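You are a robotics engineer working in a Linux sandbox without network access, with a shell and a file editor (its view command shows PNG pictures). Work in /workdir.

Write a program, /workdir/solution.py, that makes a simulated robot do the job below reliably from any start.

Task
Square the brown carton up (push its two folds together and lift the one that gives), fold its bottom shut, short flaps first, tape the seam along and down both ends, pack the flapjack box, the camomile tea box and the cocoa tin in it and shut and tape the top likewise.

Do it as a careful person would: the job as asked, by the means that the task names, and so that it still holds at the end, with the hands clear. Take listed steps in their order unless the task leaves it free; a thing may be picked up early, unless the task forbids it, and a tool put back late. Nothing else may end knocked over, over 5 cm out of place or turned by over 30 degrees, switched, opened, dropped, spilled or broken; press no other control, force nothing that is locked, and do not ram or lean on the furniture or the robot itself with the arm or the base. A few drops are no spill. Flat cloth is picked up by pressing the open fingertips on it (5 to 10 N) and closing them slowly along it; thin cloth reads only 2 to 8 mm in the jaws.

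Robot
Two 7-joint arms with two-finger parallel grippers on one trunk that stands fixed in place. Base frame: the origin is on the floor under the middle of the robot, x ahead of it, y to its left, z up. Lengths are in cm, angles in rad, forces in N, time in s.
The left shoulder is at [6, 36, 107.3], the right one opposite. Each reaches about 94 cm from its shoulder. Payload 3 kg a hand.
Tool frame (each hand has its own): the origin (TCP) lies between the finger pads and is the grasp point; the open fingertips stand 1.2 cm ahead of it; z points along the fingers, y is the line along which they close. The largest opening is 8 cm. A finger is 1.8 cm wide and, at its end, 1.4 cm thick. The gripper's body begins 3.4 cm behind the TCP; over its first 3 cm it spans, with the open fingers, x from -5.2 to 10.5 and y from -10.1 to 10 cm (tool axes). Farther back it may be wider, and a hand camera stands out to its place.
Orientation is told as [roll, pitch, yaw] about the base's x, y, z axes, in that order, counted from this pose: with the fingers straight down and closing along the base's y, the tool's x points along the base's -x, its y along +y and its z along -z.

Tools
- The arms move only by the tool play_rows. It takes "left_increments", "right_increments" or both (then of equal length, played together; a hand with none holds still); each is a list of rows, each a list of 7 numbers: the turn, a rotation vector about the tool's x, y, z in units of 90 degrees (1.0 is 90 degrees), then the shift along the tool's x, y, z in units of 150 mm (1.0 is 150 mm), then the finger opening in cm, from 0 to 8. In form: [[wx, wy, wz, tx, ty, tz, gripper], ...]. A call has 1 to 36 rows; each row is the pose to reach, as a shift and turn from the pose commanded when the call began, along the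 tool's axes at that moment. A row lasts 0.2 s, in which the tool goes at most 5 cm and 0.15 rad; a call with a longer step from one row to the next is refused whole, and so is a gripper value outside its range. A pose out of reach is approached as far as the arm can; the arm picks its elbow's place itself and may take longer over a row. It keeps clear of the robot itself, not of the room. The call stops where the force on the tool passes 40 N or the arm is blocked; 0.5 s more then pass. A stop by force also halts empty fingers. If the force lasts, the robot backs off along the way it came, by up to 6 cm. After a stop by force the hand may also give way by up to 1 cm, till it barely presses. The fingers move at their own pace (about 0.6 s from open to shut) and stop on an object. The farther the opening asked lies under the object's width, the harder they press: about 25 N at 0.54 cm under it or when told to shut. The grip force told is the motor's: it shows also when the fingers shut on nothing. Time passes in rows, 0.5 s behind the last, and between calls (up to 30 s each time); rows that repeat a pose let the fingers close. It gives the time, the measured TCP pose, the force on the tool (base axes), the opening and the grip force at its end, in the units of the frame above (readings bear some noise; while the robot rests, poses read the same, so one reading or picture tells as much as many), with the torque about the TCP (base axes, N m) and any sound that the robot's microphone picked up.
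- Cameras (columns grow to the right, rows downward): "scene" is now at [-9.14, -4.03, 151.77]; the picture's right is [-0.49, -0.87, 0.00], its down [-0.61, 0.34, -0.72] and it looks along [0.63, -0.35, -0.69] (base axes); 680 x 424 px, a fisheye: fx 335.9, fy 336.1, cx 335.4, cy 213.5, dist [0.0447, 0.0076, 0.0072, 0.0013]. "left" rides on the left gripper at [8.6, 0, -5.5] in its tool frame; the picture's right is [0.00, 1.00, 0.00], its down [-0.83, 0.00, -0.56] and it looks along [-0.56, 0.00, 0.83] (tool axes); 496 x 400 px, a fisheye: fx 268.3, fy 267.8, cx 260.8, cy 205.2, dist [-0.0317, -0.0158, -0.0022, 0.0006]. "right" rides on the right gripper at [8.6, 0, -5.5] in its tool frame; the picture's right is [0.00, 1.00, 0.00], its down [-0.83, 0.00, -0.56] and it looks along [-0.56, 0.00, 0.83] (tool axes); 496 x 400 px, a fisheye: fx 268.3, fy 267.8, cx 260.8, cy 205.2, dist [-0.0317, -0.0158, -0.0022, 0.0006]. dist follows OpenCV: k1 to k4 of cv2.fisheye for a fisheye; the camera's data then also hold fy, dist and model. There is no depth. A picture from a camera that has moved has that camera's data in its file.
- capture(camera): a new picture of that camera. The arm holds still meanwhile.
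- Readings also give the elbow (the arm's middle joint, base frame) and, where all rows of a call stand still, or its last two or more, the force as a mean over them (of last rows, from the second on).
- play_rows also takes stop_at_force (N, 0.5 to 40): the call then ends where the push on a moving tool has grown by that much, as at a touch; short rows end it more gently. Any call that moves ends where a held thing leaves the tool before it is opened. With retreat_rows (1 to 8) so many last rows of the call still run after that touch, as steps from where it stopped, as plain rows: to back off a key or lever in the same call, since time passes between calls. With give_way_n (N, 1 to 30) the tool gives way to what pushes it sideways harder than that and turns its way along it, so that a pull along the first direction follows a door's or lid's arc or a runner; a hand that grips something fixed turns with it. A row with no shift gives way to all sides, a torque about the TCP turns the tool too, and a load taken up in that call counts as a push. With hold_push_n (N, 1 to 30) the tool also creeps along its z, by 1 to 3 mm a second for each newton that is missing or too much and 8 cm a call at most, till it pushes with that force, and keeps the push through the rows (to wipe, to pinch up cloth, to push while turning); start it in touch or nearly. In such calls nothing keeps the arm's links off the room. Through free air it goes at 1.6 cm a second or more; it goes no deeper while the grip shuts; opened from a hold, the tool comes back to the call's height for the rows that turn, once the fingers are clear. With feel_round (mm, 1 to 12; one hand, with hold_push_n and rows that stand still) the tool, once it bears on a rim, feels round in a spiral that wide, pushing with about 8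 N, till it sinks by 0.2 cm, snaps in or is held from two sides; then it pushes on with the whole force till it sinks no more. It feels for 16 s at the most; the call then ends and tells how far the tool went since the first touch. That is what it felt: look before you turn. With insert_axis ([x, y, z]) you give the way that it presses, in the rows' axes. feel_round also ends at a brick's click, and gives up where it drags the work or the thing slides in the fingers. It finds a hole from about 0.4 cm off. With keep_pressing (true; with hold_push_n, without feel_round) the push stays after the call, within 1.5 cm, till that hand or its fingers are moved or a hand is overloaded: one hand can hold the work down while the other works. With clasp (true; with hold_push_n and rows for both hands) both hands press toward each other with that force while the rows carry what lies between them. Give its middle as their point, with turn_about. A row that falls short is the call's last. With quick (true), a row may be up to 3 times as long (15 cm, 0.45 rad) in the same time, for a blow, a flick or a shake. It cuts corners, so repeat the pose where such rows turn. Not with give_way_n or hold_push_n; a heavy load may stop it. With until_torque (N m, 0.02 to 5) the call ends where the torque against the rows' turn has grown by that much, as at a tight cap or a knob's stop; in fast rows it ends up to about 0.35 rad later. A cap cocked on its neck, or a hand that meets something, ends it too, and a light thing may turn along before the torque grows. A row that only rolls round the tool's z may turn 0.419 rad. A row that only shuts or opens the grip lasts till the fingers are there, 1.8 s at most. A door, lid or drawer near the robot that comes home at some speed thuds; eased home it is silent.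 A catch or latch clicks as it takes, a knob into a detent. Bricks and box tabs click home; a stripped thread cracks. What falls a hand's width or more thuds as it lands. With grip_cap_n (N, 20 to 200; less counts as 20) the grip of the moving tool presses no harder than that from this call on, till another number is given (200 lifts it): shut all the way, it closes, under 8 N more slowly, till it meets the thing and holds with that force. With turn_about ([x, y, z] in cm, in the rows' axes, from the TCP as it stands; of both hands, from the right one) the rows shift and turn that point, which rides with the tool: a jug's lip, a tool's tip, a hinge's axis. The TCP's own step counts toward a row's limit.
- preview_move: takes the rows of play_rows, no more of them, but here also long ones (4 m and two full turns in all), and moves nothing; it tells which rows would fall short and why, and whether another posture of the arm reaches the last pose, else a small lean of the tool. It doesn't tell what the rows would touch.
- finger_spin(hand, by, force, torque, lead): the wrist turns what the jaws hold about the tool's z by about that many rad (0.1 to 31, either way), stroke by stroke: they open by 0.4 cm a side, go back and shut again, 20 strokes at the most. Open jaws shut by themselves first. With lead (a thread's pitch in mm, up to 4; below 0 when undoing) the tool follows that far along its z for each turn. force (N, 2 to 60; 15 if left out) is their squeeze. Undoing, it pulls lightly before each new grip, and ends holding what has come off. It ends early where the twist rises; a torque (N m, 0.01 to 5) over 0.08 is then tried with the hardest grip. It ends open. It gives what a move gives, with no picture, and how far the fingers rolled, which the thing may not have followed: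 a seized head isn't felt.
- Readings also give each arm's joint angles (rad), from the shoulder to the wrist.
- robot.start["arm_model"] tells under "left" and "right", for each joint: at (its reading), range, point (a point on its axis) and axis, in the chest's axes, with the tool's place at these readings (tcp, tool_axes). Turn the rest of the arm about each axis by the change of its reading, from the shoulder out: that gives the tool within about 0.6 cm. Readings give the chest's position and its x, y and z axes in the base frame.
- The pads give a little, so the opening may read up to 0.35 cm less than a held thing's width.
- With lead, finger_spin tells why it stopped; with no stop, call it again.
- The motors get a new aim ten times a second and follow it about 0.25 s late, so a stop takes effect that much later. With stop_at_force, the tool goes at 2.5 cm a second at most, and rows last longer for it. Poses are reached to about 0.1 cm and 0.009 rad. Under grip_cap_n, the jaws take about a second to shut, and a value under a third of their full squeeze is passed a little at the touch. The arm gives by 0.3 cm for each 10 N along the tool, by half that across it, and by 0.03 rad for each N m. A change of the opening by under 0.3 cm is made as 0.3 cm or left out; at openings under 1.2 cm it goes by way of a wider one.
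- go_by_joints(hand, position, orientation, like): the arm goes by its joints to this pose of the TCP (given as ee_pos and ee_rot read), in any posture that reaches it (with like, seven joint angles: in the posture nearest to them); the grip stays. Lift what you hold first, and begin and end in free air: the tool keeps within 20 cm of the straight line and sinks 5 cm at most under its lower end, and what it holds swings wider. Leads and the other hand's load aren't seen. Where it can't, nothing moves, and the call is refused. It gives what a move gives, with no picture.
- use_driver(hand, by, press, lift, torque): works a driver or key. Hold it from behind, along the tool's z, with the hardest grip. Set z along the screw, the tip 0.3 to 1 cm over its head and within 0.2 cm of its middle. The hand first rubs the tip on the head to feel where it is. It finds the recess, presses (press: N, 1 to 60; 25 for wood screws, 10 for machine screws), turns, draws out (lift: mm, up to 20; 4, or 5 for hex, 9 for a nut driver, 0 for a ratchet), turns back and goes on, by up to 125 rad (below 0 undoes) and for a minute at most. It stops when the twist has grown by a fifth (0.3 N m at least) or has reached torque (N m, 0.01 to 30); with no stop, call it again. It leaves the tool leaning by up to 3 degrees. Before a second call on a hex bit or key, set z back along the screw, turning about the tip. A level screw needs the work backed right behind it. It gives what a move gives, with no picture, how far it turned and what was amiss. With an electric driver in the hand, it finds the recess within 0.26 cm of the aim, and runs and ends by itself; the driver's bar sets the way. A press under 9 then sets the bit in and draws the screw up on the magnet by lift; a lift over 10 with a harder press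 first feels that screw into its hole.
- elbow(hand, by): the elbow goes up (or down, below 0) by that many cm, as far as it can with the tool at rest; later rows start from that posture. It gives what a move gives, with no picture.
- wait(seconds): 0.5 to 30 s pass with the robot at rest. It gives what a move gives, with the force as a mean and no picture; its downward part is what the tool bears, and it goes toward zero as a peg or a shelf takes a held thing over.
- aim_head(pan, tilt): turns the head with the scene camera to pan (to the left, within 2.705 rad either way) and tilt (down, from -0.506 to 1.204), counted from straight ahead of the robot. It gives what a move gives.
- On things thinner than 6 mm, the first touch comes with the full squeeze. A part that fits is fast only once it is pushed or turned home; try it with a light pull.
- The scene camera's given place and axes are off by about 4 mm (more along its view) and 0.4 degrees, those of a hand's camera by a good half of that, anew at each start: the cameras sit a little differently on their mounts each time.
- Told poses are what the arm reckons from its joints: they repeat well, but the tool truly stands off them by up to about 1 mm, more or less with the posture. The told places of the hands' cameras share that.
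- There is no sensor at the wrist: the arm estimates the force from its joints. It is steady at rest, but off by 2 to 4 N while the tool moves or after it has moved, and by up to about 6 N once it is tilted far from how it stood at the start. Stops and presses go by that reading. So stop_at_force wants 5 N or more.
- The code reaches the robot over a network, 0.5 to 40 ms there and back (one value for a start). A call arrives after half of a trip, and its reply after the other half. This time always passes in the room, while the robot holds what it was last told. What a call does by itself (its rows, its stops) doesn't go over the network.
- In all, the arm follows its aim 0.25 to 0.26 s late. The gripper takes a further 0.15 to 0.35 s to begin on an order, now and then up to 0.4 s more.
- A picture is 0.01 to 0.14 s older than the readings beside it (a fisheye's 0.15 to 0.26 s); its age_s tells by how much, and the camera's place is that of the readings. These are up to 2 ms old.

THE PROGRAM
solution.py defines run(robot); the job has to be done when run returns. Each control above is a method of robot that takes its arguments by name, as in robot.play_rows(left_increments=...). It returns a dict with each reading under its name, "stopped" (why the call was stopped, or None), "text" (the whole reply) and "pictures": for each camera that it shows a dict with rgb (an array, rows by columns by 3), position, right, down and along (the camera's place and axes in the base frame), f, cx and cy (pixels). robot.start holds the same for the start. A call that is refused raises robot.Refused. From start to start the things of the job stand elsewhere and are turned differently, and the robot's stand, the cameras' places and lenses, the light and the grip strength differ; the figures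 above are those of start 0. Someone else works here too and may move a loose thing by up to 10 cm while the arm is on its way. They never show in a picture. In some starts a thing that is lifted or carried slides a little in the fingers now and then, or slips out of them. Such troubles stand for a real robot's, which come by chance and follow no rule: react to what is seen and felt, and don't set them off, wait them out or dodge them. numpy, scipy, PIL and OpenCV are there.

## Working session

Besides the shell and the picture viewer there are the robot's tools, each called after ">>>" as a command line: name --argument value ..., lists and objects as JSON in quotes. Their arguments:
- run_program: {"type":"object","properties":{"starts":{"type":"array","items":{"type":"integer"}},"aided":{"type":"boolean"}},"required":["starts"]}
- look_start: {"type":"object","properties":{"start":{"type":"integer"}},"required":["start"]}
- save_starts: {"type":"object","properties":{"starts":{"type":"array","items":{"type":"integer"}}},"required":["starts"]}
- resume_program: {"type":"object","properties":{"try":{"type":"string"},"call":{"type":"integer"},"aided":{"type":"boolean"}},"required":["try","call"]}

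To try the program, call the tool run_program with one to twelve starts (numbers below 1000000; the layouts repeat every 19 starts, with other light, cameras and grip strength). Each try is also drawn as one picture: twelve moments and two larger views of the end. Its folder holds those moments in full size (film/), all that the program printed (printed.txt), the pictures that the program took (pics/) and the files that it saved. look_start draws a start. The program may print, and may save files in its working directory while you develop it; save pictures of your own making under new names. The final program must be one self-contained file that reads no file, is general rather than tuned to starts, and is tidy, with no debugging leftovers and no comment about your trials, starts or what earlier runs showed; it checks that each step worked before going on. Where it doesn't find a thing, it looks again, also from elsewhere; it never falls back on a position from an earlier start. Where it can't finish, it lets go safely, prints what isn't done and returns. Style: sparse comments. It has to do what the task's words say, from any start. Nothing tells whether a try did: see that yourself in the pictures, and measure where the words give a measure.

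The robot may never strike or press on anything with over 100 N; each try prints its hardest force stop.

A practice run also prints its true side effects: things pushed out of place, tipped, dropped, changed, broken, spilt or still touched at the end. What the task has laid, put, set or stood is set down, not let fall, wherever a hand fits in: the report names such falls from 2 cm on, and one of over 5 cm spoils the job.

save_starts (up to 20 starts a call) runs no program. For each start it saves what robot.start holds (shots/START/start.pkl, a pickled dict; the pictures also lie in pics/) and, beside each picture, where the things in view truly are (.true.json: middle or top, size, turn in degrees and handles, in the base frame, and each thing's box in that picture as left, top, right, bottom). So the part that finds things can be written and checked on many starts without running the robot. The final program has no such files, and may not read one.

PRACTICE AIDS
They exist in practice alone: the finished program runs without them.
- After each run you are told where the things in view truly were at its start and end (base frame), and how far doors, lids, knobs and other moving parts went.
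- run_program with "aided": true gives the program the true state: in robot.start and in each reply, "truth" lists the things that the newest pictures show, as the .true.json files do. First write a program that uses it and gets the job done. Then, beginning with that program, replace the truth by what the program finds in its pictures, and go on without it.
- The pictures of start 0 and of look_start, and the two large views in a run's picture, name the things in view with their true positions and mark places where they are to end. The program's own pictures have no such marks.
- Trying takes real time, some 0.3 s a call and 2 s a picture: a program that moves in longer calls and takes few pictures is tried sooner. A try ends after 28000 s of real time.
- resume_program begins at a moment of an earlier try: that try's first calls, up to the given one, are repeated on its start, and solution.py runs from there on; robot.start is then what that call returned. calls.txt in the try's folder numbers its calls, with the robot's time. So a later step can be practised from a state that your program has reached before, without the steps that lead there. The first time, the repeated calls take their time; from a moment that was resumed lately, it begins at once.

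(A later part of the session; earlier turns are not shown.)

```bash
cd /workdir && cat src/b_things.py && sed -n 1,200p src/c_see.py
```

```text
TIN, FLAPJACK, TEA = 'cocoa tin', 'flapjack box', 'camomile tea box'
SIZES = {TIN: (5.4, 5.4, 5.6), FLAPJACK: (13.0, 4.6, 4.2), TEA: (11.0, 5.2, 4.8)}
TOPPLED_TIN = (5.4, 5.6, 5.4)
LYING, BOTTOM_UP, UPRIGHT = 'lying', 'bottom up', 'upright'
GUN_STANCES = ((0, 0), (180, 4), (-90, 21), (90, 7), (-90, -49))
HALF_LENGTH, HALF_WIDTH, WALL, FLAP, BOARD = 11.0, 7.5, 11.1, 7.5, 0.35


@dataclass
class Block:
    """A thing's middle on the table, the heading of its length, and its length, width and height."""
    place: np.ndarray
    yaw: float
    size: tuple
    name: str = ''

    @property
    def round(self):
        return self.size == SIZES[TIN]

    def distance(self, points):
        """How far points are from the thing, or from the room under it."""
        local = np.abs((points - self.place) @ rot(Z, self.yaw))
        if self.round:
            outside = np.hypot(local[..., 0], local[..., 1]) - self.size[0] / 2
        else:
            outside = np.maximum(local[..., 0] - self.size[0] / 2, local[..., 1] - self.size[1] / 2)
        return np.maximum(outside, points[..., 2] - TABLE - self.size[2])


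@dataclass
class Carton:
    """Lying, place is the middle of the wall underneath; standing, the middle of the footprint."""
    stance: str
    place: np.ndarray
    yaw: float
    skew: float = 87.0
    flaps: dict = field(default_factory=dict)

    @property
    def along(self):
        return toward(self.yaw)

    @property
    def across(self):
        return toward(self.yaw + 90)

    @property
    def rim(self):
        """The height of the upper long flaps' hinges; the short flaps' lie one board lower."""
        return TABLE + WALL + (FLAP + 0.05 if self.stance == BOTTOM_UP else 0.2)

    @property
    def shut(self):
        """How far both long flaps are folded in."""
        return min(self.flaps.get(side, 0) for side in HANDS)

    def outward(self, side):
        return {'far': self.along, 'near': -self.along, 'left': self.across, 'right': -self.across}[side]

    def flap_point(self, side, angle, radius, proud=BOARD):
        """A point of an upper flap that is folded in by an angle, proud of its inner face."""
        half, hinge = (HALF_WIDTH, self.rim) if side in HANDS else (HALF_LENGTH, self.rim - BOARD)
        co, si = cs(angle)
        return at_height(self.place + self.outward(side) * (half - radius * si + proud * co),
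                         hinge + radius * co + proud * si)

    def blocks(self):
        height = self.rim - TABLE
        if self.shut > 75:
            return [Block(self.place, self.yaw, (23.5, 16.5, height + 1))]
        return [Block(self.place, self.yaw, (23.5, 16.5, height + FLAP)),
                Block(self.place, self.yaw, (22.5, 30, height + 4.5))]


@dataclass
class Gun:
    """Place is under the handle just behind the roll; yaw points to the nose, which may rise; tilt is about its length."""
    place: np.ndarray
    yaw: float
    tilt: int = 0
    rise: int = 0

    @property
    def on_edge(self):
        return abs(self.tilt) == 90

    def point(self, ahead, left=0.0, height=0.0):
        return self.place + toward(self.yaw) * ahead + toward(self.yaw + 90) * left * cs(self.tilt)[0] + Z * height

    def blocks(self):
        if not self.on_edge:
            return []
        return [Block(self.point(7.6), self.yaw, (10.6, 5.2, 10.9)),
                Block(self.point(16 if self.rise > 0 else 0), self.yaw, (8, 5.2, 16 if self.rise > 0 else 21))]

    def lies_at(self, other):
        return apart(self.place, other.place) < 2.5 and abs(wrap(self.yaw - other.yaw)) < 8


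FINE = ((0.35, 2, 3.0), (0.17, 1.1, 1.2), (0.12, 0.9, 0.3), (0.04, 0.25, 0.3))


def grid(*axes):
    return np.stack(np.meshgrid(*axes, indexing='ij'), -1).reshape(-1, len(axes))


def around(middle, reach, step):
    return middle + np.arange(-round(reach / step), round(reach / step) + 1) * step


def within(values, low, high, soft):
    """1 well inside a range and -1 well outside it."""
    return np.clip(np.minimum(values - low, high - values) / soft, -1, 1)


class View:
    """A fisheye picture, with its colours taken relative to the table's grey, and its edges."""

    def __init__(self, picture, arms):
        self.picture, self.position = picture, V(*picture['position'])
        self.axes = np.column_stack([picture[k] for k in ('right', 'down', 'along')])
        rgb = cv2.GaussianBlur(picture['rgb'].astype(np.float32), (0, 0), 0.7)
        self.seen = self.uncovered(rgb, arms)
        logs = np.log(rgb + 8)
        table = grid(np.arange(54, 96), np.arange(-70, 31), [TABLE])
        greys = self.sample(logs, table)[0][self.sample(self.seen, table)[0] > 0.9]
        greys = greys[np.ptp(greys, axis=1) < 0.28]
        logs -= np.median(greys if len(greys) > 30 else logs[self.seen > 0], axis=0)
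        self.light = logs[..., 1]
        self.red, self.blue = logs[..., 0] - self.light, logs[..., 2] - self.light
        dx, dy = (cv2.Sobel(np.log(rgb + 25), -1, *order, scale=1 / 8) for order in ((1, 0), (0, 1)))
        tensor = np.dstack([(dx * dx - dy * dy).sum(2), 2 * (dx * dy).sum(2), (dx * dx + dy * dy).sum(2)])
        self.edges = {}
        for blur, faint in ((0.3, 0.004), (1.2, 0.0015), (3.0, 0.0008)):
            smooth = cv2.GaussianBlur(tensor, (0, 0), blur)
            self.edges[blur] = np.dstack([smooth[..., :2] / (smooth[..., 2:] + faint), self.seen]) * self.seen[..., None]
        self.colours = {name: layer * self.seen for name, layer in self.classify(tensor[..., 2]).items()}

    def classify(self, slope):
        red, blue, light = self.red, self.blue, self.light
        grey = within(np.hypot(red, blue), -1, 0.13, 0.05)
        busy = within(np.sqrt(cv2.GaussianBlur(slope, (0, 0), 1.5)), 0.05, 9, 0.02)
        bare = np.minimum.reduce([grey, -busy, within(light, -9, 0.3, 0.08)])
        board = np.minimum(within(red, 0.1, 0.65, 0.05), within(blue, -0.95, -0.16, 0.08))
        yellow = np.minimum(within(blue, -9, -0.3, 0.15), within(red / np.maximum(-blue, 0.1), 0.02, 0.36, 0.08))
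        orange = np.minimum(within(red, 0.3, 0.6, 0.04), within(blue, -1.1, -0.42, 0.08))
        printed = np.clip(np.minimum(-bare, np.maximum(-board, yellow)), -1, 0.3)
        return {'board': board, 'clear': -board, 'bare': bare, 'lid': np.minimum(grey, np.maximum(busy, -0.3)),
                'orange': np.maximum(orange, np.minimum(within(red - blue, 0.2, 9, 0.05), 0)),
                'red': within(red, 0.58, 9, 0.1), 'steel': grey * 0.5,
                TIN: np.maximum(printed, within(np.minimum(red, blue), 0.04, 9, 0.04)),
                FLAPJACK: np.maximum(printed, within(red, -9, -0.13, 0.06)),
                TEA: np.maximum(printed, np.minimum(yellow, within(red, 0, 0.33, 0.05)))}

    def pixels(self, points):
        x, y, z = np.moveaxis((points - self.position) @ self.axes, -1, 0).astype(np.float32)
        radius, camera = np.hypot(x, y) + 1e-6, self.picture
        angle = np.minimum(np.arctan2(radius, z), 1.5)
        scale = angle * np.polyval([*camera['dist'][::-1], 1], angle * angle) / radius
        return np.stack([camera['f'] * x * scale + camera['cx'],
                         camera['fy'] * y * scale + camera['cy']], -1).astype(np.float32)

    def sample(self, layer, points):
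        pixels = self.pixels(points)
        return cv2.remap(layer, pixels.reshape(-1, *pixels.shape[-2:]), None, cv2.INTER_LINEAR)

    def uncovered(self, rgb, arms):
        """Marks the pixels that show neither the hands nor the lens's rim."""
        dark = (cv2.blur(rgb.max(2), (5, 5)) < 12).astype(np.uint8)
        _, parts = cv2.connectedComponents(dark)
        seen = (~np.isin(parts, [p for p in parts[::len(parts) - 1, ::parts.shape[1] - 1].flat if p])).astype(np.float32)
        for hand in HANDS:
            pose, half = arms.measured(hand), arms.width(hand) / 2
            boxes = [((-2, 2), (k, k + 4.1), (-9, -3.3)) for k in np.linspace(-10.2, 6.1, 5)]
            for side in (1, -1):
                boxes += [((-1, 1), (side * (half - 0.1), side * (half + 1.6)), (-0.8, 1.3)),
                          ((-1.1, 1.1), (side * (half + 0.3), side * (half + 2.7)), (-3.4, -0.8))]
            if np.linalg.norm(pose.p - self.position) > 12:
                boxes += [((-5, 5), (-5, 5), (-28, -5)), ((3, 10.5), (-1.5, 1.5), (-12, -4.5))]
            for box in boxes:
                points = pose.p + grid(*(np.linspace(*span, 3) for span in box)) @ pose.R.T
                if ((points - self.position) @ self.axes[:, 2]).min() > 0:
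                    cv2.fillConvexPoly(seen, cv2.convexHull(self.pixels(points).astype(np.int32)), 0)
        return cv2.erode(seen, np.ones((5, 5)))


class Shape:
    """Sample points on a thing's faces and edges, in its own frame."""

    def __init__(self, spacing):
        self.spacing, self.faces, self.spots, self.edges = spacing, [], {}, []

    def steps(self, side, spacing):
        count = max(1, round(np.linalg.norm(side) / spacing))
        return (np.arange(count) + 0.5) / count

    def edge(self, start, side):
        self.edges += [(start + side * k, unit(side)) for k in self.steps(side, self.spacing / 2)]

    def line(self, points):
        for p, q in zip(points, points[1:]):
            self.edge(p, q - p)

    def paint(self, colour, corner, u, v):
        shares = grid(self.steps(u, self.spacing), self.steps(v, self.spacing))
        self.spots.setdefault(colour, []).extend(corner + shares @ np.array([u, v]))

    def face(self, colour, corner, u, v, edges='bt'):
        """A parallelogram with some of its bottom, top, left and right edges."""
        self.faces.append((corner, np.linalg.inv(np.array([u, v, unit(np.cross(u, v))]))))
        if colour:
            self.paint(colour, corner, u, v)
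        for name in edges:
            self.edge(*{'b': (corner, u), 't': (corner + v, u), 'l': (corner, v), 'r': (corner + u, v)}[name])

    def walls(self, colour, outline, side, edges='btl'):
        for p, q in zip(outline, np.roll(outline, -1, 0)):
            self.face(colour, p, q - p, side, edges)

    def box(self, colour, corner, u, v, w):
        self.walls(colour, [corner, corner + u, corner + u + v, corner + v], w)
        self.face(colour, corner + w, u, v, '')

    def ring(self, middle, radius):
        return [middle + toward(a) * radius for a in range(0, 360, 20)]

    def drum(self, colour, lid, foot, radius, height):
        self.walls(colour, self.ring(foot, radius), Z * height, 'bt')
        for end in (foot, foot + Z * height):
            for angle in (0, 45, 90, 135):
                u, v = toward(angle) * radius * 0.92, toward(angle + 90) * radius * 0.38
                self.face(None, end - u - v, 2 * u, 2 * v, '')
            self.paint(lid, end - V(0.6, 0.6, 0) * radius, X * 1.2 * radius, Y * 1.2 * radius)

    def apron(self, colour, outline):
        """The table round a footprint."""
        for p, q in zip(outline, np.roll(outline, -1, 0)):
            out = np.cross(unit(q - p), Z)
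            self.paint(colour, p + out * 0.5, q - p, out * self.spacing)

    def finish(self, R=np.eye(3), shift=0.0):
        corners, inverses = map(np.array, zip(*self.faces))
        self.corners, self.inverses = corners @ R.T + shift, R @ inverses
        self.edges = np.array(self.edges) @ R.T
        self.edges[:, 0] += shift
        self.spots = {colour: np.array(points) @ R.T + shift for colour, points in self.spots.items()}
        return self

    def visible(self, points, eye):
        start = (points[None] - self.corners[:, None]) @ self.inverses
        rays = eye - points
        rays = (rays / np.linalg.norm(rays, axis=1, keepdims=True)) @ self.inverses
        travel = -start[..., 2] / np.where(np.abs(rays[..., 2]) < 1e-6, 1e-6, rays[..., 2])
        hits = start[..., :2] + rays[..., :2] * travel[..., None]
        return ~((travel > 0.05) & (np.abs(hits - 0.5) < 0.5).all(-1)).any(0)

    def evidence(self, views, places, yaw, blur, from_above=False):
        """For each place, how well each edge sample and each face sample agrees with the pictures."""
        R, middle = rot(Z, yaw), places.mean(0)
        edges, colours = [], []
        for view in views:
            eye = Z * 999 if from_above else (view.position - middle) @ R
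            points, tangents = np.moveaxis(self.edges[self.visible(self.edges[:, 0], eye)] @ R.T, 1, 0)
            run = view.pixels(middle + points + tangents * 0.3) - view.pixels(middle + points)
            double = 2 * np.arctan2(run[:, 0], -run[:, 1])
            found = view.sample(view.edges[blur], places[:, None] + points)
            edges.append(found[..., 0] * np.cos(double) + found[..., 1] * np.sin(double) - 0.2 * found[..., 2])
            for colour, spots in self.spots.items():
                spots = spots[self.visible(spots, eye)]
                if len(spots):
                    colours.append(view.sample(view.colours[colour], places[:, None] + spots @ R.T))
        return np.hstack(edges), np.hstack(colours)

    def scores(self, views, places, yaw, blur, from_above=False):
        edges, colours = self.evidence(views, places, yaw, blur, from_above)
        return edges.mean(1) + colours.mean(1)

    def polish(self, views, place, yaw, rounds, turning=True):
        """Searches ever closer round a pose; a round is (step, turn, blur)."""
        for step, turn, blur in rounds:
            places = grid(around(place[0], 5 * step, step), around(place[1], 5 * step, step), [place[2]])
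            yaws = around(yaw, 5 * turn, turn) if turning else [yaw]
            scores = np.array([self.scores(views, places, y, blur) for y in yaws])
            i, j = np.unravel_index(scores.argmax(), scores.shape)
            place, yaw = places[j], yaws[i]
        return scores.max(), place, yaw

    def locate(self, views, places, yaws, tries, rounds=FINE):
        """The best pose, as (score, place, yaw), that grows out of one of the likeliest places."""
        if not len(places):
            return -1, None, None
        scores = np.array([self.scores(views, places, y, 3.0, np.ptp(places, axis=0).max() > 25) for y in yaws])
        fits = []
        for _ in range(tries):
            i, j = np.unravel_index(scores.argmax(), scores.shape)
            fits.append(self.polish(views, places[j], yaws[i], rounds, len(yaws) > 1))
            scores[:, np.linalg.norm(places - places[j], axis=1) < 3] = -9
        return max(fits, key=lambda fit: fit[0])
```

```bash
cd /workdir && sed -n 200,380p src/c_see.py
```

```text
def rectangle(corner, u, v):
    return [corner, corner + u, corner + u + v, corner + v]


def item_shape(name, size, ground):
    shape, (length, width, height) = Shape(1.0), size
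    if size == TOPPLED_TIN:
        shape.drum(TIN, 'steel', -Z * width / 2, height / 2, width)
        return shape.finish(rot(X, 90), Z * height / 2)
    if name == TIN:
        shape.drum(TIN, 'lid', V(0, 0, 0), width / 2, height)
        outline = shape.ring(V(0, 0, 0), width / 2 + 0.7)
    else:
        outline = rectangle(V(-length / 2, -width / 2, 0), X * length, Y * width)
        shape.box(name, outline[0], X * length, Y * width, Z * height)
    shape.apron(ground, outline)
    return shape.finish()


def gun_shape(tilt, rise):
    shape, roll = Shape(1.0), V(7.6, 2.45, -2.4)
    shape.box('red', V(-11.1, -1.1, -1.5), X * 12.3, Y * 2.2, Z * 3.0)
    shape.face('red', V(-11.1, -1.1, -1.5), X * 12.3, Y * 2.2, '')
    shape.drum('orange', 'red', roll, 5.3, 4.8)
    for end in (roll, roll + Z * 4.8):
        shape.spots['orange'] += shape.ring(end, 4.5)
        shape.line(shape.ring(end, 3.7))
    if tilt:
        plate = V((0.35, 3.7, -2.7), (10.9, 3.7, -2.7), (19.1, -3.5, -2.7), (11, -3, -2.7), (0.35, -1.8, -2.7))
        shape.face('steel', plate[0], plate[1] - plate[0], -Y * 6.2, '')
        shape.face('steel', plate[1], (plate[2] - plate[1]) * 0.6, -Y * 2.8, '')
        shape.line([*plate, plate[0]])
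    R = rot(Y, -rise) @ rot(X, tilt)
    middle = V(7.6, 2.45 * cs(tilt)[0], {0: 2.9, 180: 2.8, 90: 5.9, -90: 5.3}[tilt])
    return shape.finish(R, middle - R @ V(7.6, 2.45, 0))


def carton_shape(carton):
    shape, (co, si) = Shape(2.0), cs(carton.skew)
    length = X * 2 * (HALF_LENGTH + BOARD)
    if carton.stance == LYING:
        corner, depth = V(-HALF_LENGTH - BOARD, -WALL / 2 - FLAP, 0), Y * (WALL + 2 * FLAP)
        side = V(15 * co, 0, 15 * si + 2 * BOARD)
        if carton.skew < 5:
            shape.face('board', corner + V(BOARD, 0, 0.8), X * 37, depth, 'btlr')
            shape.apron('clear', rectangle(corner, X * 37.7, depth))
        else:
            shape.walls('board', rectangle(corner, length, side), depth)
            shape.apron('clear', rectangle(corner, length, depth))
        return shape.finish()
    side = V(15 * co * (1 if carton.stance == BOTTOM_UP else -1), 15 * si + 2 * BOARD, 0)
    outline, height = rectangle(-(length + side) / 2, length, side), Z * (carton.rim - TABLE)
    shape.walls('board', outline, height)
    shape.apron('clear', outline)
    for name, p, q in zip(('right', 'far', 'left', 'near'), outline, np.roll(outline, -1, 0)):
        if name in carton.flaps:
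            (co, si), way = cs(carton.flaps[name]), unit(q - p)
            inward = np.cross(Z, way)
            hinge = p + height + way * BOARD + inward * BOARD * (1 - co) + Z * BOARD * (si - (name not in HANDS))
            shape.face('board', hinge, q - p - way * 2 * BOARD, (Z * co + inward * si) * FLAP, 'tlr')
    return shape.finish()


class Eyes:
    """Finds the things in pictures by fitting their known shapes to edges and colours."""

    def view(self, picture, arms):
        return View(picture, arms)

    def likely_places(self, view, colours, height):
        places = grid(np.arange(42, 104), np.arange(-80, 56), [TABLE])
        rays = places - view.position
        places = places[np.hypot(rays[:, 0], rays[:, 1]) < -1.6 * rays[:, 2]]
        spread = cv2.dilate(np.maximum.reduce([view.colours[c] for c in colours]), np.ones((7, 7)))
        return places[view.sample(spread, places + Z * height)[0] > 0.6]

    def table_edges(self, views):
        """The x of the table's front edge and the y of its left one."""
        view = views[0]
        xs, ys = np.arange(42, 59, 0.2), np.arange(28, 60, 0.2)
        light = np.median(view.sample(view.light, grid(xs, np.arange(-10, 28), [TABLE]).reshape(len(xs), -1, 3)), 1)
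        front = xs[2 + np.argmax(light[4:] - light[:-4])]
        light = np.median(view.sample(view.light, grid(np.arange(57, 85), ys, [TABLE]).reshape(-1, len(ys), 3)), 0)
        return front, ys[3 + np.argmax(light[:-4] - light[4:] > 0.15)]

    def fit_item(self, view, name, size, places, ground):
        upright_tin = size == SIZES[TIN]
        yaws, tries = ([0], 6) if upright_tin else (range(0, 180, 12), 3)
        self.score, place, yaw = item_shape(name, size, ground).locate([view], places, yaws, tries)
        if self.score < 0.45:
            return -1, None
        lid = place + grid(around(0, size[0] / 2, 0.3), around(0, size[1] / 2, 0.3), [size[2]]) @ rot(Z, yaw).T
        coloured = upright_tin or (view.sample(view.colours[name], lid) > 0.4).mean() > 0.06
        if not coloured or view.sample(view.seen, lid).mean() < 0.6:
            return -1, None
        return self.score, Block(place, yaw, size, name)

    def best_item(self, view, name, places, ground):
        sizes = [SIZES[name]] + [TOPPLED_TIN] * (name == TIN)
        self.score, item = max((self.fit_item(view, name, size, places, ground) for size in sizes), key=lambda fit: fit[0])
        return item

    def item(self, view, name):
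        colours = (TIN, 'lid') if name == TIN else (name,)
        return self.best_item(view, name, self.likely_places(view, colours, 5), 'bare')

    def packed(self, view, name, carton):
        """The item's pose if it is in the carton; one that lies askew is given the carton's middle."""
        for floor in (4.7, 0.5) if name == TEA else (0.5,):
            places = carton.place + grid(around(0, 9, 1), around(0, 5, 1), [floor]) @ rot(Z, carton.yaw).T
            item = self.best_item(view, name, places, 'board')
            if item:
                return item
        inside = carton.place + grid(around(0, 10.5, 0.25), around(0, 7, 0.25), [7]) @ rot(Z, carton.yaw).T
        coloured = inside[view.sample(view.colours[name], inside)[0] > 0.7]
        if len(coloured) > (200 if name == TEA else 50):
            return Block(at_height(np.median(coloured, 0), TABLE + 0.5), carton.yaw + 90, SIZES[name], name)
        return None

    def gun(self, view):
        fits = []
        for tilt, rise in GUN_STANCES:
            places = self.likely_places(view, ['red'], 18 if rise < 0 else 4.4)
            fits.append((*gun_shape(tilt, rise).locate([view], places, range(-180, 180, 10), 2), tilt, rise))
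            if fits[-1][0] > 1.0:
                break
        self.score, place, yaw, tilt, rise = max(fits, key=lambda fit: fit[0])
        distinct = self.score > 0.5 and sum(fit[0] > self.score - 0.3 for fit in fits) == 1
        return Gun(place, wrap(yaw), tilt, rise) if distinct or self.score > 0.7 else None

    def flat_carton(self, views):
        places = grid(np.arange(50, 92, 1.5), np.arange(-45, 15, 1.5), [TABLE])
        self.score, place, yaw = carton_shape(Carton(LYING, None, 0, 2)).locate(views, places, range(-160, -19, 6), 2)
        return Carton(LYING, place, yaw, 2) if self.score > 1.1 else None

    def carton(self, views, guess, stances):
        places = grid(around(guess.place[0], 12, 1.5), around(guess.place[1], 12, 1.5), [TABLE])
        fits = []
        for stance in stances:
            starts = []
            for skew in (2, 25, 45, 65, 87) if stance == LYING else (87,):
                shape = carton_shape(Carton(stance, None, 0, skew))
                score, place, yaw = shape.locate(views, places, around(guess.yaw, 42, 7), 1, FINE[:1])
                starts.append((score, Carton(stance, place, yaw, skew)))
            fits.append(self.refine(views, max(starts, key=lambda fit: fit[0])[1]))
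        self.score, box = max(fits, key=lambda fit: fit[0])
        return box if self.score > 0.85 else None

    def refine(self, views, box):
        """Fits the flaps, the skew and the pose in turn."""
        for step, rounds in ((3, FINE[:2]), (1.5, FINE[1:])):
            for side in ('right', 'left', 'far', 'near') if box.stance != LYING else ():
                angles = np.arange(-72, 94, step)
                box = self.likeliest(views, [replace(box, flaps={**box.flaps, side: a}) for a in angles])
            box = self.likeliest(views, [replace(box, skew=a) for a in around(box.skew, 4 * step, step / 2) if a > 0])
            score, box.place, box.yaw = carton_shape(box).polish(views, box.place, box.yaw, rounds)
        return score, box

    def untaped(self, views, carton):
        """How many cm of the seam and of its two ends show no tape."""
        s, t, top = carton.along, carton.across, at_height(carton.place, carton.rim + BOARD)
        spots = [(top + s * k, Z) for k in range(-10, 11)]
        spots += [(top + s * end * 11.35 - Z * k, s * end) for end in (1, -1) for k in (1.5, 2.5, 3.5)]
        bare = 0
        for spot, normal in spots:
            view = max(views, key=lambda v: unit(v.position - spot) @ normal)
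            tint = view.sample(view.red - view.blue, spot + V(-5, -1, 1, 5)[:, None] * t)[0]
            bare += tint[1:3].min() - tint[::3].mean() < 0.08
        return bare

    def likeliest(self, views, boxes):
        def support(box):
            edges, colours = carton_shape(box).evidence(views, box.place[None], box.yaw, 1.2)
            return edges.sum() + np.minimum(colours, 0).sum()

        return max(boxes, key=support)
```

```bash
cd /workdir && sed -n 1,440p src/d_job.py
```

```text
LOOK_SIDE = {'left': 110, 'right': -70}
LOOK_JOINTS = {'left': (0.2, -0.2, 0.1, 2.3, 0.5, 0.8, -1.2), 'right': (-0.1, 0.35, 0.25, 1.6, 0.35, 1.3, -1.9)}
GUN_JOINTS = (-0.25, 0.7, 0, 1.6, 0, 0.9, 0)
REST_JOINTS = (0, 0, 0, 2, 0, 1.1, 0)
FLIP_JOINTS = (-0.45, 0.7, 0.55, 2.35, 2.1, 1.2, -3.1)
SURVEY = {'left': Pose(V(58, 12, 113), down(0), 8.0), 'right': Pose(V(58, -42, 113), down(0), 8.0)}
LOOKOUTS = [('left', SURVEY['left']), ('right', SURVEY['right']),
            ('left', Pose(V(72, 22, 110), down(-80), 8.0)), ('right', Pose(V(72, -24, 110), down(80), 8.0)),
            ('left', Pose(V(56, 36, 110), down(0), 8.0))]
ASIDE = {'left': Pose(V(56, 26, 106), down(-30), 8.0), 'right': Pose(V(56, -42, 108), down(0), 8.0)}
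SEAM_YAW = -28
GUN_READY = Gun(V(66, -44, TABLE), -100)
GUN_HEIGHT, GUN_PITCH, ROLLER = 2.9, 14, V(-18.2, -3.6, 0)
FAR_END = {BOTTOM_UP: ((-5, -70), (-3.5, -74), (-2, -78), (-0.1, -82)),
           UPRIGHT: ((-4.5, -65), (-3.6, -68), (-2.4, -72), (-1, -77), (-0.1, -80))}
# The short wall's angle; the push; the left tool's tilt, height and shift; the right tool's tilt, radius and shift.
SQUARING = V((6, 1.1, 9, 0.38, 0, 15, 15, 0), (13, 1.0, 9, 0.38, 0, 15, 15, 0), (20, 0.9, 9, 0.38, 0, 15, 15, 0),
             (30, 0.7, 15, 0.55, 0, 15, 15, 0), (45, 0.5, 28, 0.95, 0.2, 15, 14.8, 0.2),
             (60, 0.3, 40, 1.3, 0.3, 15, 14.6, 0.3), (75, 0.2, 47, 1.5, 0, 20, 14.4, 0.35),
             (85, 0.1, 56, 2.4, 0, 20, 14.2, 0.35), (92, 0.1, 61, 2.9, -0.3, 20, 14.1, 0.35))
PACKING = {TIN: (22, 0.0, 1.3), FLAPJACK: (22, 1.3, 1.3), TEA: (10, 0.0, 0.0)}


def hand_points(pose):
    half = pose.gap / 2
    points = [(0.9, half, 1.2), (-0.9, half, 1.2), (0.9, half + 1.4, 1.2), (-0.9, half + 1.4, 1.2),
              (0, half + 2.6, -2.4), (1.8, 10.1, -3.4), (-1.8, 10.1, -3.4), (1.8, 5, -3.4), (-1.8, 5, -3.4),
              (-5.2, 1.7, -4.2), (10.3, 1.3, -5), (7.7, 1.3, -4.5), (4, 4, -12), (-4, 4, -12)]
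    points = np.array(points)
    return pose.p + np.vstack([points, points * V(1, -1, 1)]) @ pose.R.T


def clearance(pose, blocks):
    points = hand_points(pose)
    return min([b.distance(points).min() for b in blocks] + [points[:, 2].min() - TABLE + 0.5])


def can_take(hand, pose):
    middle = MIDDLE_YAW[hand]
    return spare_reach(hand, pose) > 0.5 and abs(wrap(yaw_of(pose.R), middle) - middle) < 140


def edge_press(angle):
    """How far to press on a flap's edge so that it follows the fingertip."""
    return np.interp(angle, (0, 8, 20, 40, 55, 82), (0.4, 0.5, 0.5, 0.35, 0.25, 0.1))


def gun_pose(roller, across, lean):
    """The hand's pose for a place of the gun's roller; at lean 0 the gun hangs straight down."""
    R = rot(across, -lean) @ frame(across, Z)
    return Pose(roller - R @ ROLLER, R @ rot(Y, GUN_PITCH))


def gun_raised(gun, angle):
    """The hand's pose with the gun's tail raised and its nose still on the table."""
    co, si = cs(angle)
    return Pose(gun.point(0, 0, 19.4 * si + GUN_HEIGHT * co + (0.3 if angle else 0)),
                down(gun.yaw, angle + GUN_PITCH))


class Job:
    def __init__(self, robot):
        self.robot, self.arms, self.eyes = robot, Arms(robot), Eyes()
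        self.items, self.inside, self.lookouts = {}, {}, list(LOOKOUTS)
        self.front = self.left_edge = self.carton = self.gun = self.gun_home = self.work = None

    # Looking

    def go(self, high=104, **poses):
        """Rises, goes across and comes down."""
        ways = {}
        for hand, pose in poses.items():
            now = self.arms.aim[hand]
            ways[hand] = [now.at(max(now.p[2], high)), pose.at(max(pose.p[2], high)), pose]
        self.arms.travel(**ways)

    def look_pose(self, hand, around):
        side = toward(LOOK_SIDE[hand])
        return Pose(at_height(around + side * 20, 108.6), leaning(side, 25), 8.0)

    def stand_back(self, hands=HANDS):
        poses = {h: self.look_pose(h, self.work) for h in hands}
        self.go(**poses)
        for h in hands:
            if self.arms.off_posture(h, LOOK_JOINTS[h]) > 0.6:
                self.arms.repose(h, poses[h], LOOK_JOINTS[h])

    def view(self, camera):
        return self.eyes.view(self.arms.picture(camera), self.arms)

    def search(self, what, recognise, hands=HANDS):
        for hand, pose in self.lookouts:
            if hand in hands:
                self.go(**{hand: pose})
                found = recognise(self.view(hand))
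                if found:
                    return found
        raise Trouble(f'the {what} is not to be seen')

    def see_carton(self, *stances, hands=HANDS):
        self.stand_back(hands)
        self.views = [self.view(h) for h in hands]
        carton = self.eyes.carton(self.views, self.carton, stances)
        require(carton, 'the carton is not to be made out')
        self.carton = carton
        return carton

    def survey(self):
        self.robot.aim_head(pan=-0.15, tilt=0.72)
        self.go(**SURVEY)
        views = [self.view(h) for h in HANDS]
        self.front, self.left_edge = self.eyes.table_edges(views)
        self.work = V(max(self.front + 9.5, 62), -3, TABLE)
        self.carton = self.eyes.flat_carton(views) or self.search('carton', lambda v: self.eyes.flat_carton([v]))
        self.gun = self.eyes.gun(views[1]) or self.search('tape gun', self.eyes.gun)
        for name in SIZES:
            self.items[name] = self.eyes.item(views[0], name) or self.find_item(name)

    # The things to pack

    def find_item(self, name):
        self.items[name] = self.search(name, lambda view: self.eyes.item(view, name))
        return self.items[name]

    def see_item(self, name):
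        self.items[name] = self.eyes.item(self.view('left'), name) or self.find_item(name)
        return self.items[name]

    def obstacles(self, name):
        others = [item for other, item in self.items.items() if other != name]
        return others + (self.carton.blocks() if self.carton.stance != LYING else [])

    def plan_hold(self, item, grips, depth):
        """The best hold on an item among (pitch, offset toward the camera), with its cost."""
        gap = min(8.0, item.size[1] + 2.6)
        best = None
        for yaw in range(-180, 180, 30) if item.round else (item.yaw, item.yaw + 180):
            for pitch, offset in grips:
                if abs(offset) > item.size[0] / 2 - 2:
                    continue
                spot = item.place - toward(yaw) * offset + Z * (item.size[2] - depth)
                pose = Pose(spot, down(yaw, pitch), gap)
                room = clearance(pose, self.obstacles(item.name))
                cost = abs(pitch) / 15 + abs(offset) / 2 + abs(wrap(yaw + 70)) / 150 - min(room, 2)
                if room > 0.4 and can_take('left', pose) and (not best or cost < best[0]):
                    best = cost, pose
        return best

    def take(self, name, grips, depth, high):
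        """Grips an item after a last look from just above it; gives None if no hold suits."""
        for _ in range(5):
            plan = self.plan_hold(self.items[name], grips, depth)
            if not plan:
                return None
            hover = plan[1] + Z * 9
            self.go(high, left=hover)
            item = self.see_item(name)
            plan = self.plan_hold(item, grips, depth)
            now = self.arms.aim['left']
            if plan and apart(plan[1].p, now.p) < 2.5 and np.linalg.norm(turn_between(plan[1].R, now.R)) < 0.6:
                self.arms.travel(left=[plan[1] + Z * 5])
                self.arms.approach('left', plan[1])
                self.arms.grip('left', item.size[1], 0.9, force=20)
                return plan[1]
            self.lookouts.append(self.lookouts.pop(0))
        raise Trouble(f'the {name} does not stay put')

    def rake(self, name, high):
        """Draws an item that no hold reaches toward the arm, with the fingertips on its top."""
        for again in (True, False):
            item = self.items[name]
            way = unit(at_height(SHOULDER['left'] - item.place, 0))
            if self.carton.stance != LYING and apart(item.place, self.carton.place) < 25:
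                way = unit(item.place - self.carton.place)
            ends = [item.place + toward(item.yaw) * k * (item.size[0] / 2 - 2.5) for k in (0, 0.5, -0.5, 1, -1)]
            poses = [tip_at(p + Z * item.size[2], leaning(way, 38), 0.9, 1.0) for p in ends]
            pose = next((p for p in poses if spare_reach('left', p) > 0), None)
            pose = pose or max(poses, key=lambda p: spare_reach('left', p))
            if again:
                self.go(high, left=pose + Z * 8 + way * 3)
                self.see_item(name)
        self.go(pose.p[2] + 6, left=pose + Z * 1.2)
        self.arms.move('left', pose - Z * 0.25, step=0.3)
        self.arms.move('left', pose - Z * 0.25 + way * 9, step=1.2)
        self.items[name] = replace(self.items[name], place=self.items[name].place + way * 8)
        self.arms.travel(left=[pose + way * 9 + Z * 10])
        self.see_item(name)

    def slots(self):
        return [V(max(self.front + 7, 56) + 9.5 * k, min(self.left_edge - 8.5, 33), TABLE) for k in range(3)]

    def park(self, name, high):
        grips = [(pitch, offset) for pitch in (0, -12, -25, 20) for offset in (0, 3, -3)]
        for _ in range(3):
            hold = self.take(name, grips, 1.5, high)
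            if hold:
                break
            self.rake(name, high)
        require(hold, f'the {name} is out of reach')
        self.set_aside(name, hold)

    def set_down(self, goal, gap):
        """Lowers what the left hand holds till it rests, and lets go."""
        require(self.arms.touch('left', goal - Z * 1.2, 6), 'nothing bears the load')
        self.arms.release('left', gap)

    def set_aside(self, name, hold):
        item, others = self.items[name], self.obstacles(name)
        spread = np.linspace(-7, 7, 8)[:, None] * Y
        slot = min(self.slots(), key=lambda s: apart(s, item.place) + 100 * sum(
            b.distance(s + spread).min() < 5 for b in others))
        turn = rot(Z, -90 - yaw_of(hold.R))
        goal = Pose(slot + turn @ (hold.p - item.place) + Z * 0.1, turn @ hold.R)
        route = np.linspace(item.place, slot, 12)
        lift = Z * max([2] + [b.size[2] + 1.5 for b in others if b.distance(route).min() < 8])
        shut = hold.opened(0.0)
        self.arms.play({'left': self.arms.unwound('left', [shut + lift, goal + lift, goal + Z])}, step=3)
        self.set_down(goal, hold.gap)
        self.items[name] = replace(item, place=slot, yaw=90)
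        self.arms.travel(left=[goal + Z * 9])

    def clear_table(self):
        """Sets the three things down in a row at the left, out of the carton's way."""
        self.go(right=ASIDE['right'])
        for _ in range(9):
            waiting = [item for item in self.items.values() if min(apart(item.place, s) for s in self.slots()) > 2]
            if not waiting:
                return
            item = min(waiting, key=lambda i: -i.place[1] + 50 * (not self.plan_hold(i, [(0, 0), (-25, 0)], 1.5)))
            try:
                self.park(item.name, 88)
            except Trouble as trouble:
                self.recover(trouble)
                self.find_item(item.name)
        raise Trouble('the table is not clear')

    # Squaring the carton up

    def see_flat(self):
        middle = self.carton.place + self.carton.along * 7.5
        self.go(90, left=ASIDE['left'], right=Pose(at_height(middle - X * 6, 106), down(0), 8.0))
        self.carton = (self.eyes.flat_carton([self.view('right')]) or
                       self.search('carton', lambda view: self.eyes.flat_carton([view])))
        return self.carton

    def slide_flat(self):
        """Slides the flat carton to where both hands reach its folds."""
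        gun_side = max(self.gun.point(7.6, 2.5)[1] + 5.4, self.gun.point(-11)[1], self.gun.point(19)[1])
        goal = Carton(LYING, V(66, np.clip(gun_side + 33, -10, -5), TABLE), -94)

        def pressing(flat, along, height, pitch=0):
            return tip_at(flat.place + flat.along * along + Z * height, down(flat.yaw + 90, pitch),
                          0.9 if pitch else 0, 3.0)

        for _ in range(6):
            flat = self.see_flat()
            if apart(flat.place, goal.place) < 2.5 and abs(flat.yaw - goal.yaw) < 3.5:
                return flat
            reach = next((k for k in (21, 18, 15) if (flat.place + flat.along * k)[0] > self.front + 3), 12)
            spots, end = {'left': (-6, 0.55, -18), 'right': (reach, 0.9)}, goal
            if spare_reach('left', pressing(flat, *spots['left'])) < 2:
                middle = flat.place + flat.along * 7.5
                shift = V(min(0, 65 - middle[0]), goal.place[1] - 7.5 - middle[1], 0)
                ends = [replace(flat, place=flat.place + shift + V(-0.3, 1, 0) * k) for k in range(12)]
                end = next((e for e in ends if spare_reach('left', pressing(e, *spots['left'])) > 4), ends[-1])
                spots = {'right': (7.5, 0.9)}
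            stages = [replace(flat, place=flat.place + (end.place - flat.place) * k,
                              yaw=flat.yaw + (end.yaw - flat.yaw) * k) for k in np.linspace(0, 1, 9)]
            ways = {h: [pressing(stage, *spot) for stage in stages] for h, spot in spots.items()}
            self.go(90, **{h: w[0] + Z * 1.5 for h, w in ways.items()})
            self.arms.play({h: w[:1] for h, w in ways.items()}, step=0.4)
            self.arms.play(ways, step=1.5, turn=0.06)
            self.arms.play({h: [w[-1] + Z * 3] for h, w in ways.items()})
            self.carton = end
        raise Trouble('the flat carton does not slide into place')

    def push_folds(self, tube):
        """Pushes the two folds together and follows the one that rises."""
        A, c, a = self.arms, tube.place, tube.along
        left_fold, hinge = c - a * HALF_LENGTH, c + a * HALF_LENGTH + Z * BOARD

        def squeezing(angle, slack=0.0):
            push, tilt, height, shift, right_tilt, radius, right_shift = (
                np.interp(angle, SQUARING[:, 0], column) for column in SQUARING.T[1:])
            co, si = cs(angle)
            return (tip_at(left_fold + a * (push + shift - slack) + Z * height, leaning(-a, tilt, False), 0.9, 4.0),
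                    tip_at(hinge + a * (radius * co + right_shift - push + slack) + Z * radius * si,
                           leaning(a, right_tilt, False), 0.9, 4.0))

        first = tube.skew if tube.skew > 8 else 2
        left, right = squeezing(first, 2.2)
        self.go(94, left=left + Z * 2, right=right + Z * 2)
        A.both([left], [right], step=0.5)
        self.carton = replace(tube, skew=30)
        A.both(*zip(squeezing(first)), step=0.3)
        require(A.force('left') @ a - A.force('right') @ a < -8 or first > 8, 'the fingers missed the folds')
        for angle in SQUARING[SQUARING[:, 0] > first, 0]:
            A.both(*zip(squeezing(angle)), step=1.0, turn=0.06)
        A.move('left', A.aim['left'] - a * 3 + Z * 5)

    def fold_first_flap(self, tube):
        """Holds the open tube down and folds a short bottom flap in, which keeps it square."""
        A, c, a, b = self.arms, tube.place, tube.along, tube.across
        press = tip_at(c - a * 7 + Z * 15.35, down(heading(b)), gap=6.0)
        A.travel(left=[A.aim['left'].at(96) - a * 5, press + Z * 4 - a * 5, press + Z * 1.2])
        A.move('left', press - Z * 0.6, step=0.4)
        require(A.force('left')[2] > 7, 'the carton did not open')
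        A.move('right', A.aim['right'] + Z * 3 + a * 3, step=1)

        def pushing(angle, radius, swing):
            co, si = cs(angle)
            fingers = b * cs(swing)[1] - a * cs(swing)[0]
            stand_off = BOARD + 1.4 * abs(cs(angle - swing)[1])
            point = c + a * 10.65 - b * 5.2 + Z * 10 - (b * co + a * si) * radius + (a * co - b * si) * stand_off
            return tip_at(point, frame(fingers, Z))

        start = pushing(-15, 5.5, 0)
        A.travel(right=[A.aim['right'].at(96) + a * 10, start + Z * 10 + a * 4, start])
        stroke = [pushing(*w) for w in ((10, 5.5, 0), (30, 5.5, 5), (50, 5.5, 10), (70, 5, 18), (90, 4.5, 25))]
        A.move('right', *stroke, pushing(96, 4.2, 30), step=1.0)
        A.move('left', press + Z * 3, step=0.6)
        A.move('right', *stroke[::-1], start + a * 6, step=1.5)
        self.carton = replace(tube, skew=87)

    def stand_up(self, tube):
        """Pinches a corner of the upper bottom flap and tips the tube onto its top flaps."""
        A = self.arms
        lying = np.column_stack([tube.along, tube.across, Z])
        standing = np.column_stack([-Y, -Z, X])
        co, si = cs(tube.skew)
        middle = tube.place + tube.along * 7.5 * co + Z * (7.5 * si + 0.2)
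        corner, fingers = V(8.5 + 7.5 * co, -11.5, 7.5 * si + BOARD), frame(V(-1, 1, 0), V(-1, -1, 0))
        pinch = Pose(middle + lying @ corner, lying @ fingers, 4.0)
        self.go(left=ASIDE['left'].at(110))
        self.go(right=Pose(pinch.p + tube.along * 12 + Z * 8, down(-90, 45), 4.0))
        A.travel(right=[Pose(pinch.p + tube.along * 10 - tube.across * 3, frame(-tube.along, Z)),
                        pinch - pinch.R[:, 2] * 6])
        A.move('right', pinch, step=1)
        A.grip('right', BOARD, 0.2)
        goal, ways = V(66, -10, TABLE), []
        for share in np.linspace(0, 1, 10):
            R = blend(np.eye(3), standing @ lying.T, share) @ lying
            height = 13.05 * abs(R[2, 1]) + 7.7 * abs(R[2, 2]) + 1.0 + 1.5 * share
            ways.append(Pose(at_height(middle + (goal - middle) * share, TABLE + height) + R @ corner, R @ fingers))
        self.carton = Carton(BOTTOM_UP, goal, -90)
        A.move('right', *ways, step=2, turn=0.09)
        A.touch('right', ways[-1] - Z * 2.5, 12, 0.3)
        A.release('right', 4.0)
        A.travel(right=[A.aim['right'] - ways[-1].R[:, 2] * 7])

    def square_up(self):
        for _ in range(6):
            tube = self.slide_flat() if self.carton.skew < 8 else self.see_carton(LYING, BOTTOM_UP)
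            if tube.stance == BOTTOM_UP:
                return
            if tube.skew > 72:
                self.stand_up(tube)
            else:
                self.push_folds(tube)
                self.fold_first_flap(tube)
        raise Trouble('the carton does not stand')

    def bring_to_place(self, stance):
        """Turns and slides the open carton by a long flap to where both arms can work on it."""
        A = self.arms
        for _ in range(4):
            box = self.see_carton(stance)
            turn = wrap(SEAM_YAW - box.yaw)
            if apart(box.place, self.work) < 1.8 and abs(turn) < 3.5:
                return box
            pinch = Pose(box.flap_point('right', box.flaps['right'], FLAP - 1.2, BOARD / 2), down(box.yaw), 4.0)
            self.go(left=ASIDE['left'].at(110))
            self.go(106, right=pinch + Z * 4)
            A.move('right', pinch, step=1.5)
            A.grip('right', BOARD, 0.2)
            ways = [Pose(box.place + (self.work - box.place) * k + rot(Z, turn * k) @ (pinch.p - box.place),
                         down(box.yaw + turn * k)) for k in np.linspace(0, 1, 7)]
            self.carton = replace(box, place=self.work, yaw=SEAM_YAW)
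            A.move('right', *[w + Z * 0.3 for w in ways], ways[-1], step=2, turn=0.1)
            A.release('right', 4.0)
            A.travel(right=[ways[-1] + Z * 6])
        raise Trouble('the carton does not stay in its place')

    # Folding

    def fold_short_flap(self, box, side):
        """Starts the flap by its edge, then bends it well in, since it springs back."""
        hand = 'right' if side == 'far' else 'left'
        out, beside = box.outward(side), box.outward(hand)
        R = leaning(beside, -8)

        def by_edge(angle, press):
            return tip_at(box.flap_point(side, angle, FLAP, 0.25) + beside * 3.3 - Z * press, R, -0.9)

        def by_face(angle, press):
            corner = 1.4 * np.clip((90 - angle) / 5, -1, 1)
            spot = box.flap_point(side, angle, 4.5 + corner) + out * corner
            return tip_at(spot + beside * 3.3 - Z * press, R, -0.9)

        rest, high = box.flaps[side], box.rim + 13
        other = 'left' if hand == 'right' else 'right'
        self.go(**{other: ASIDE[other].at(110)})
        if rest < 25:
            self.go(high, **{hand: by_edge(rest, -1.2)})
            self.arms.move(hand, *[by_edge(a, edge_press(a)) for a in np.linspace(rest, 92, 12)], step=0.6)
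            back = ((75, 0), (55, 0), (40, -0.3), (30, -1))
            self.arms.move(hand, *[by_edge(*w) for w in back], by_face(30, -0.5), step=1.5)
        else:
            self.go(high, **{hand: by_face(min(rest, 50) - 8, -1)})
        self.arms.move(hand, *[by_face(a, 0.15) for a in (45, 55, 70, 85, 95, 108, 122)], step=0.7)
        self.arms.move(hand, *[by_face(a, 0) for a in (105, 95, 85, 70, 55)], by_face(55, -9), step=1.5)

    def fold_short_flaps(self, box):
        waiting = ['far', 'near'] if max(box.flaps[h] for h in HANDS) < 25 else []
        for _ in range(5):
            if not waiting:
                return box
            self.fold_short_flap(box, waiting.pop(0))
            box = self.see_carton(box.stance)
            waiting = waiting or [side for side in ('far', 'near') if box.flaps[side] < 47]
        raise Trouble('a short flap does not stay folded')

    def seam_hold(self, box, press, gap=2.5):
        spot = at_height(box.place - box.along * 7.5, box.rim + BOARD - press)
        return tip_at(spot, down(box.yaw, -40), 0.9, gap)

    def fold_long_flaps(self, box):
        """Folds both long flaps over the short ones by their edges; the left hand then holds the seam shut."""
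        A, s, t = self.arms, box.along, box.across

        def right_at(angle, press, radius=FLAP):
            spot = box.flap_point('right', angle, radius) + s * 7 - Z * press
            return tip_at(spot, leaning(-t, 30), 0.9 * np.clip((angle - 65) / 10, 0, 1))

        def left_at(angle, press):
            return tip_at(box.flap_point('left', angle, FLAP, 0.25) - s * 7.5 - Z * press, down(box.yaw, -40), 0.9)

        def press_edge(hand, pose_at, last):
            first = box.flaps[hand]
            self.go(box.rim + 13, **{hand: pose_at(first, -1.2)})
```

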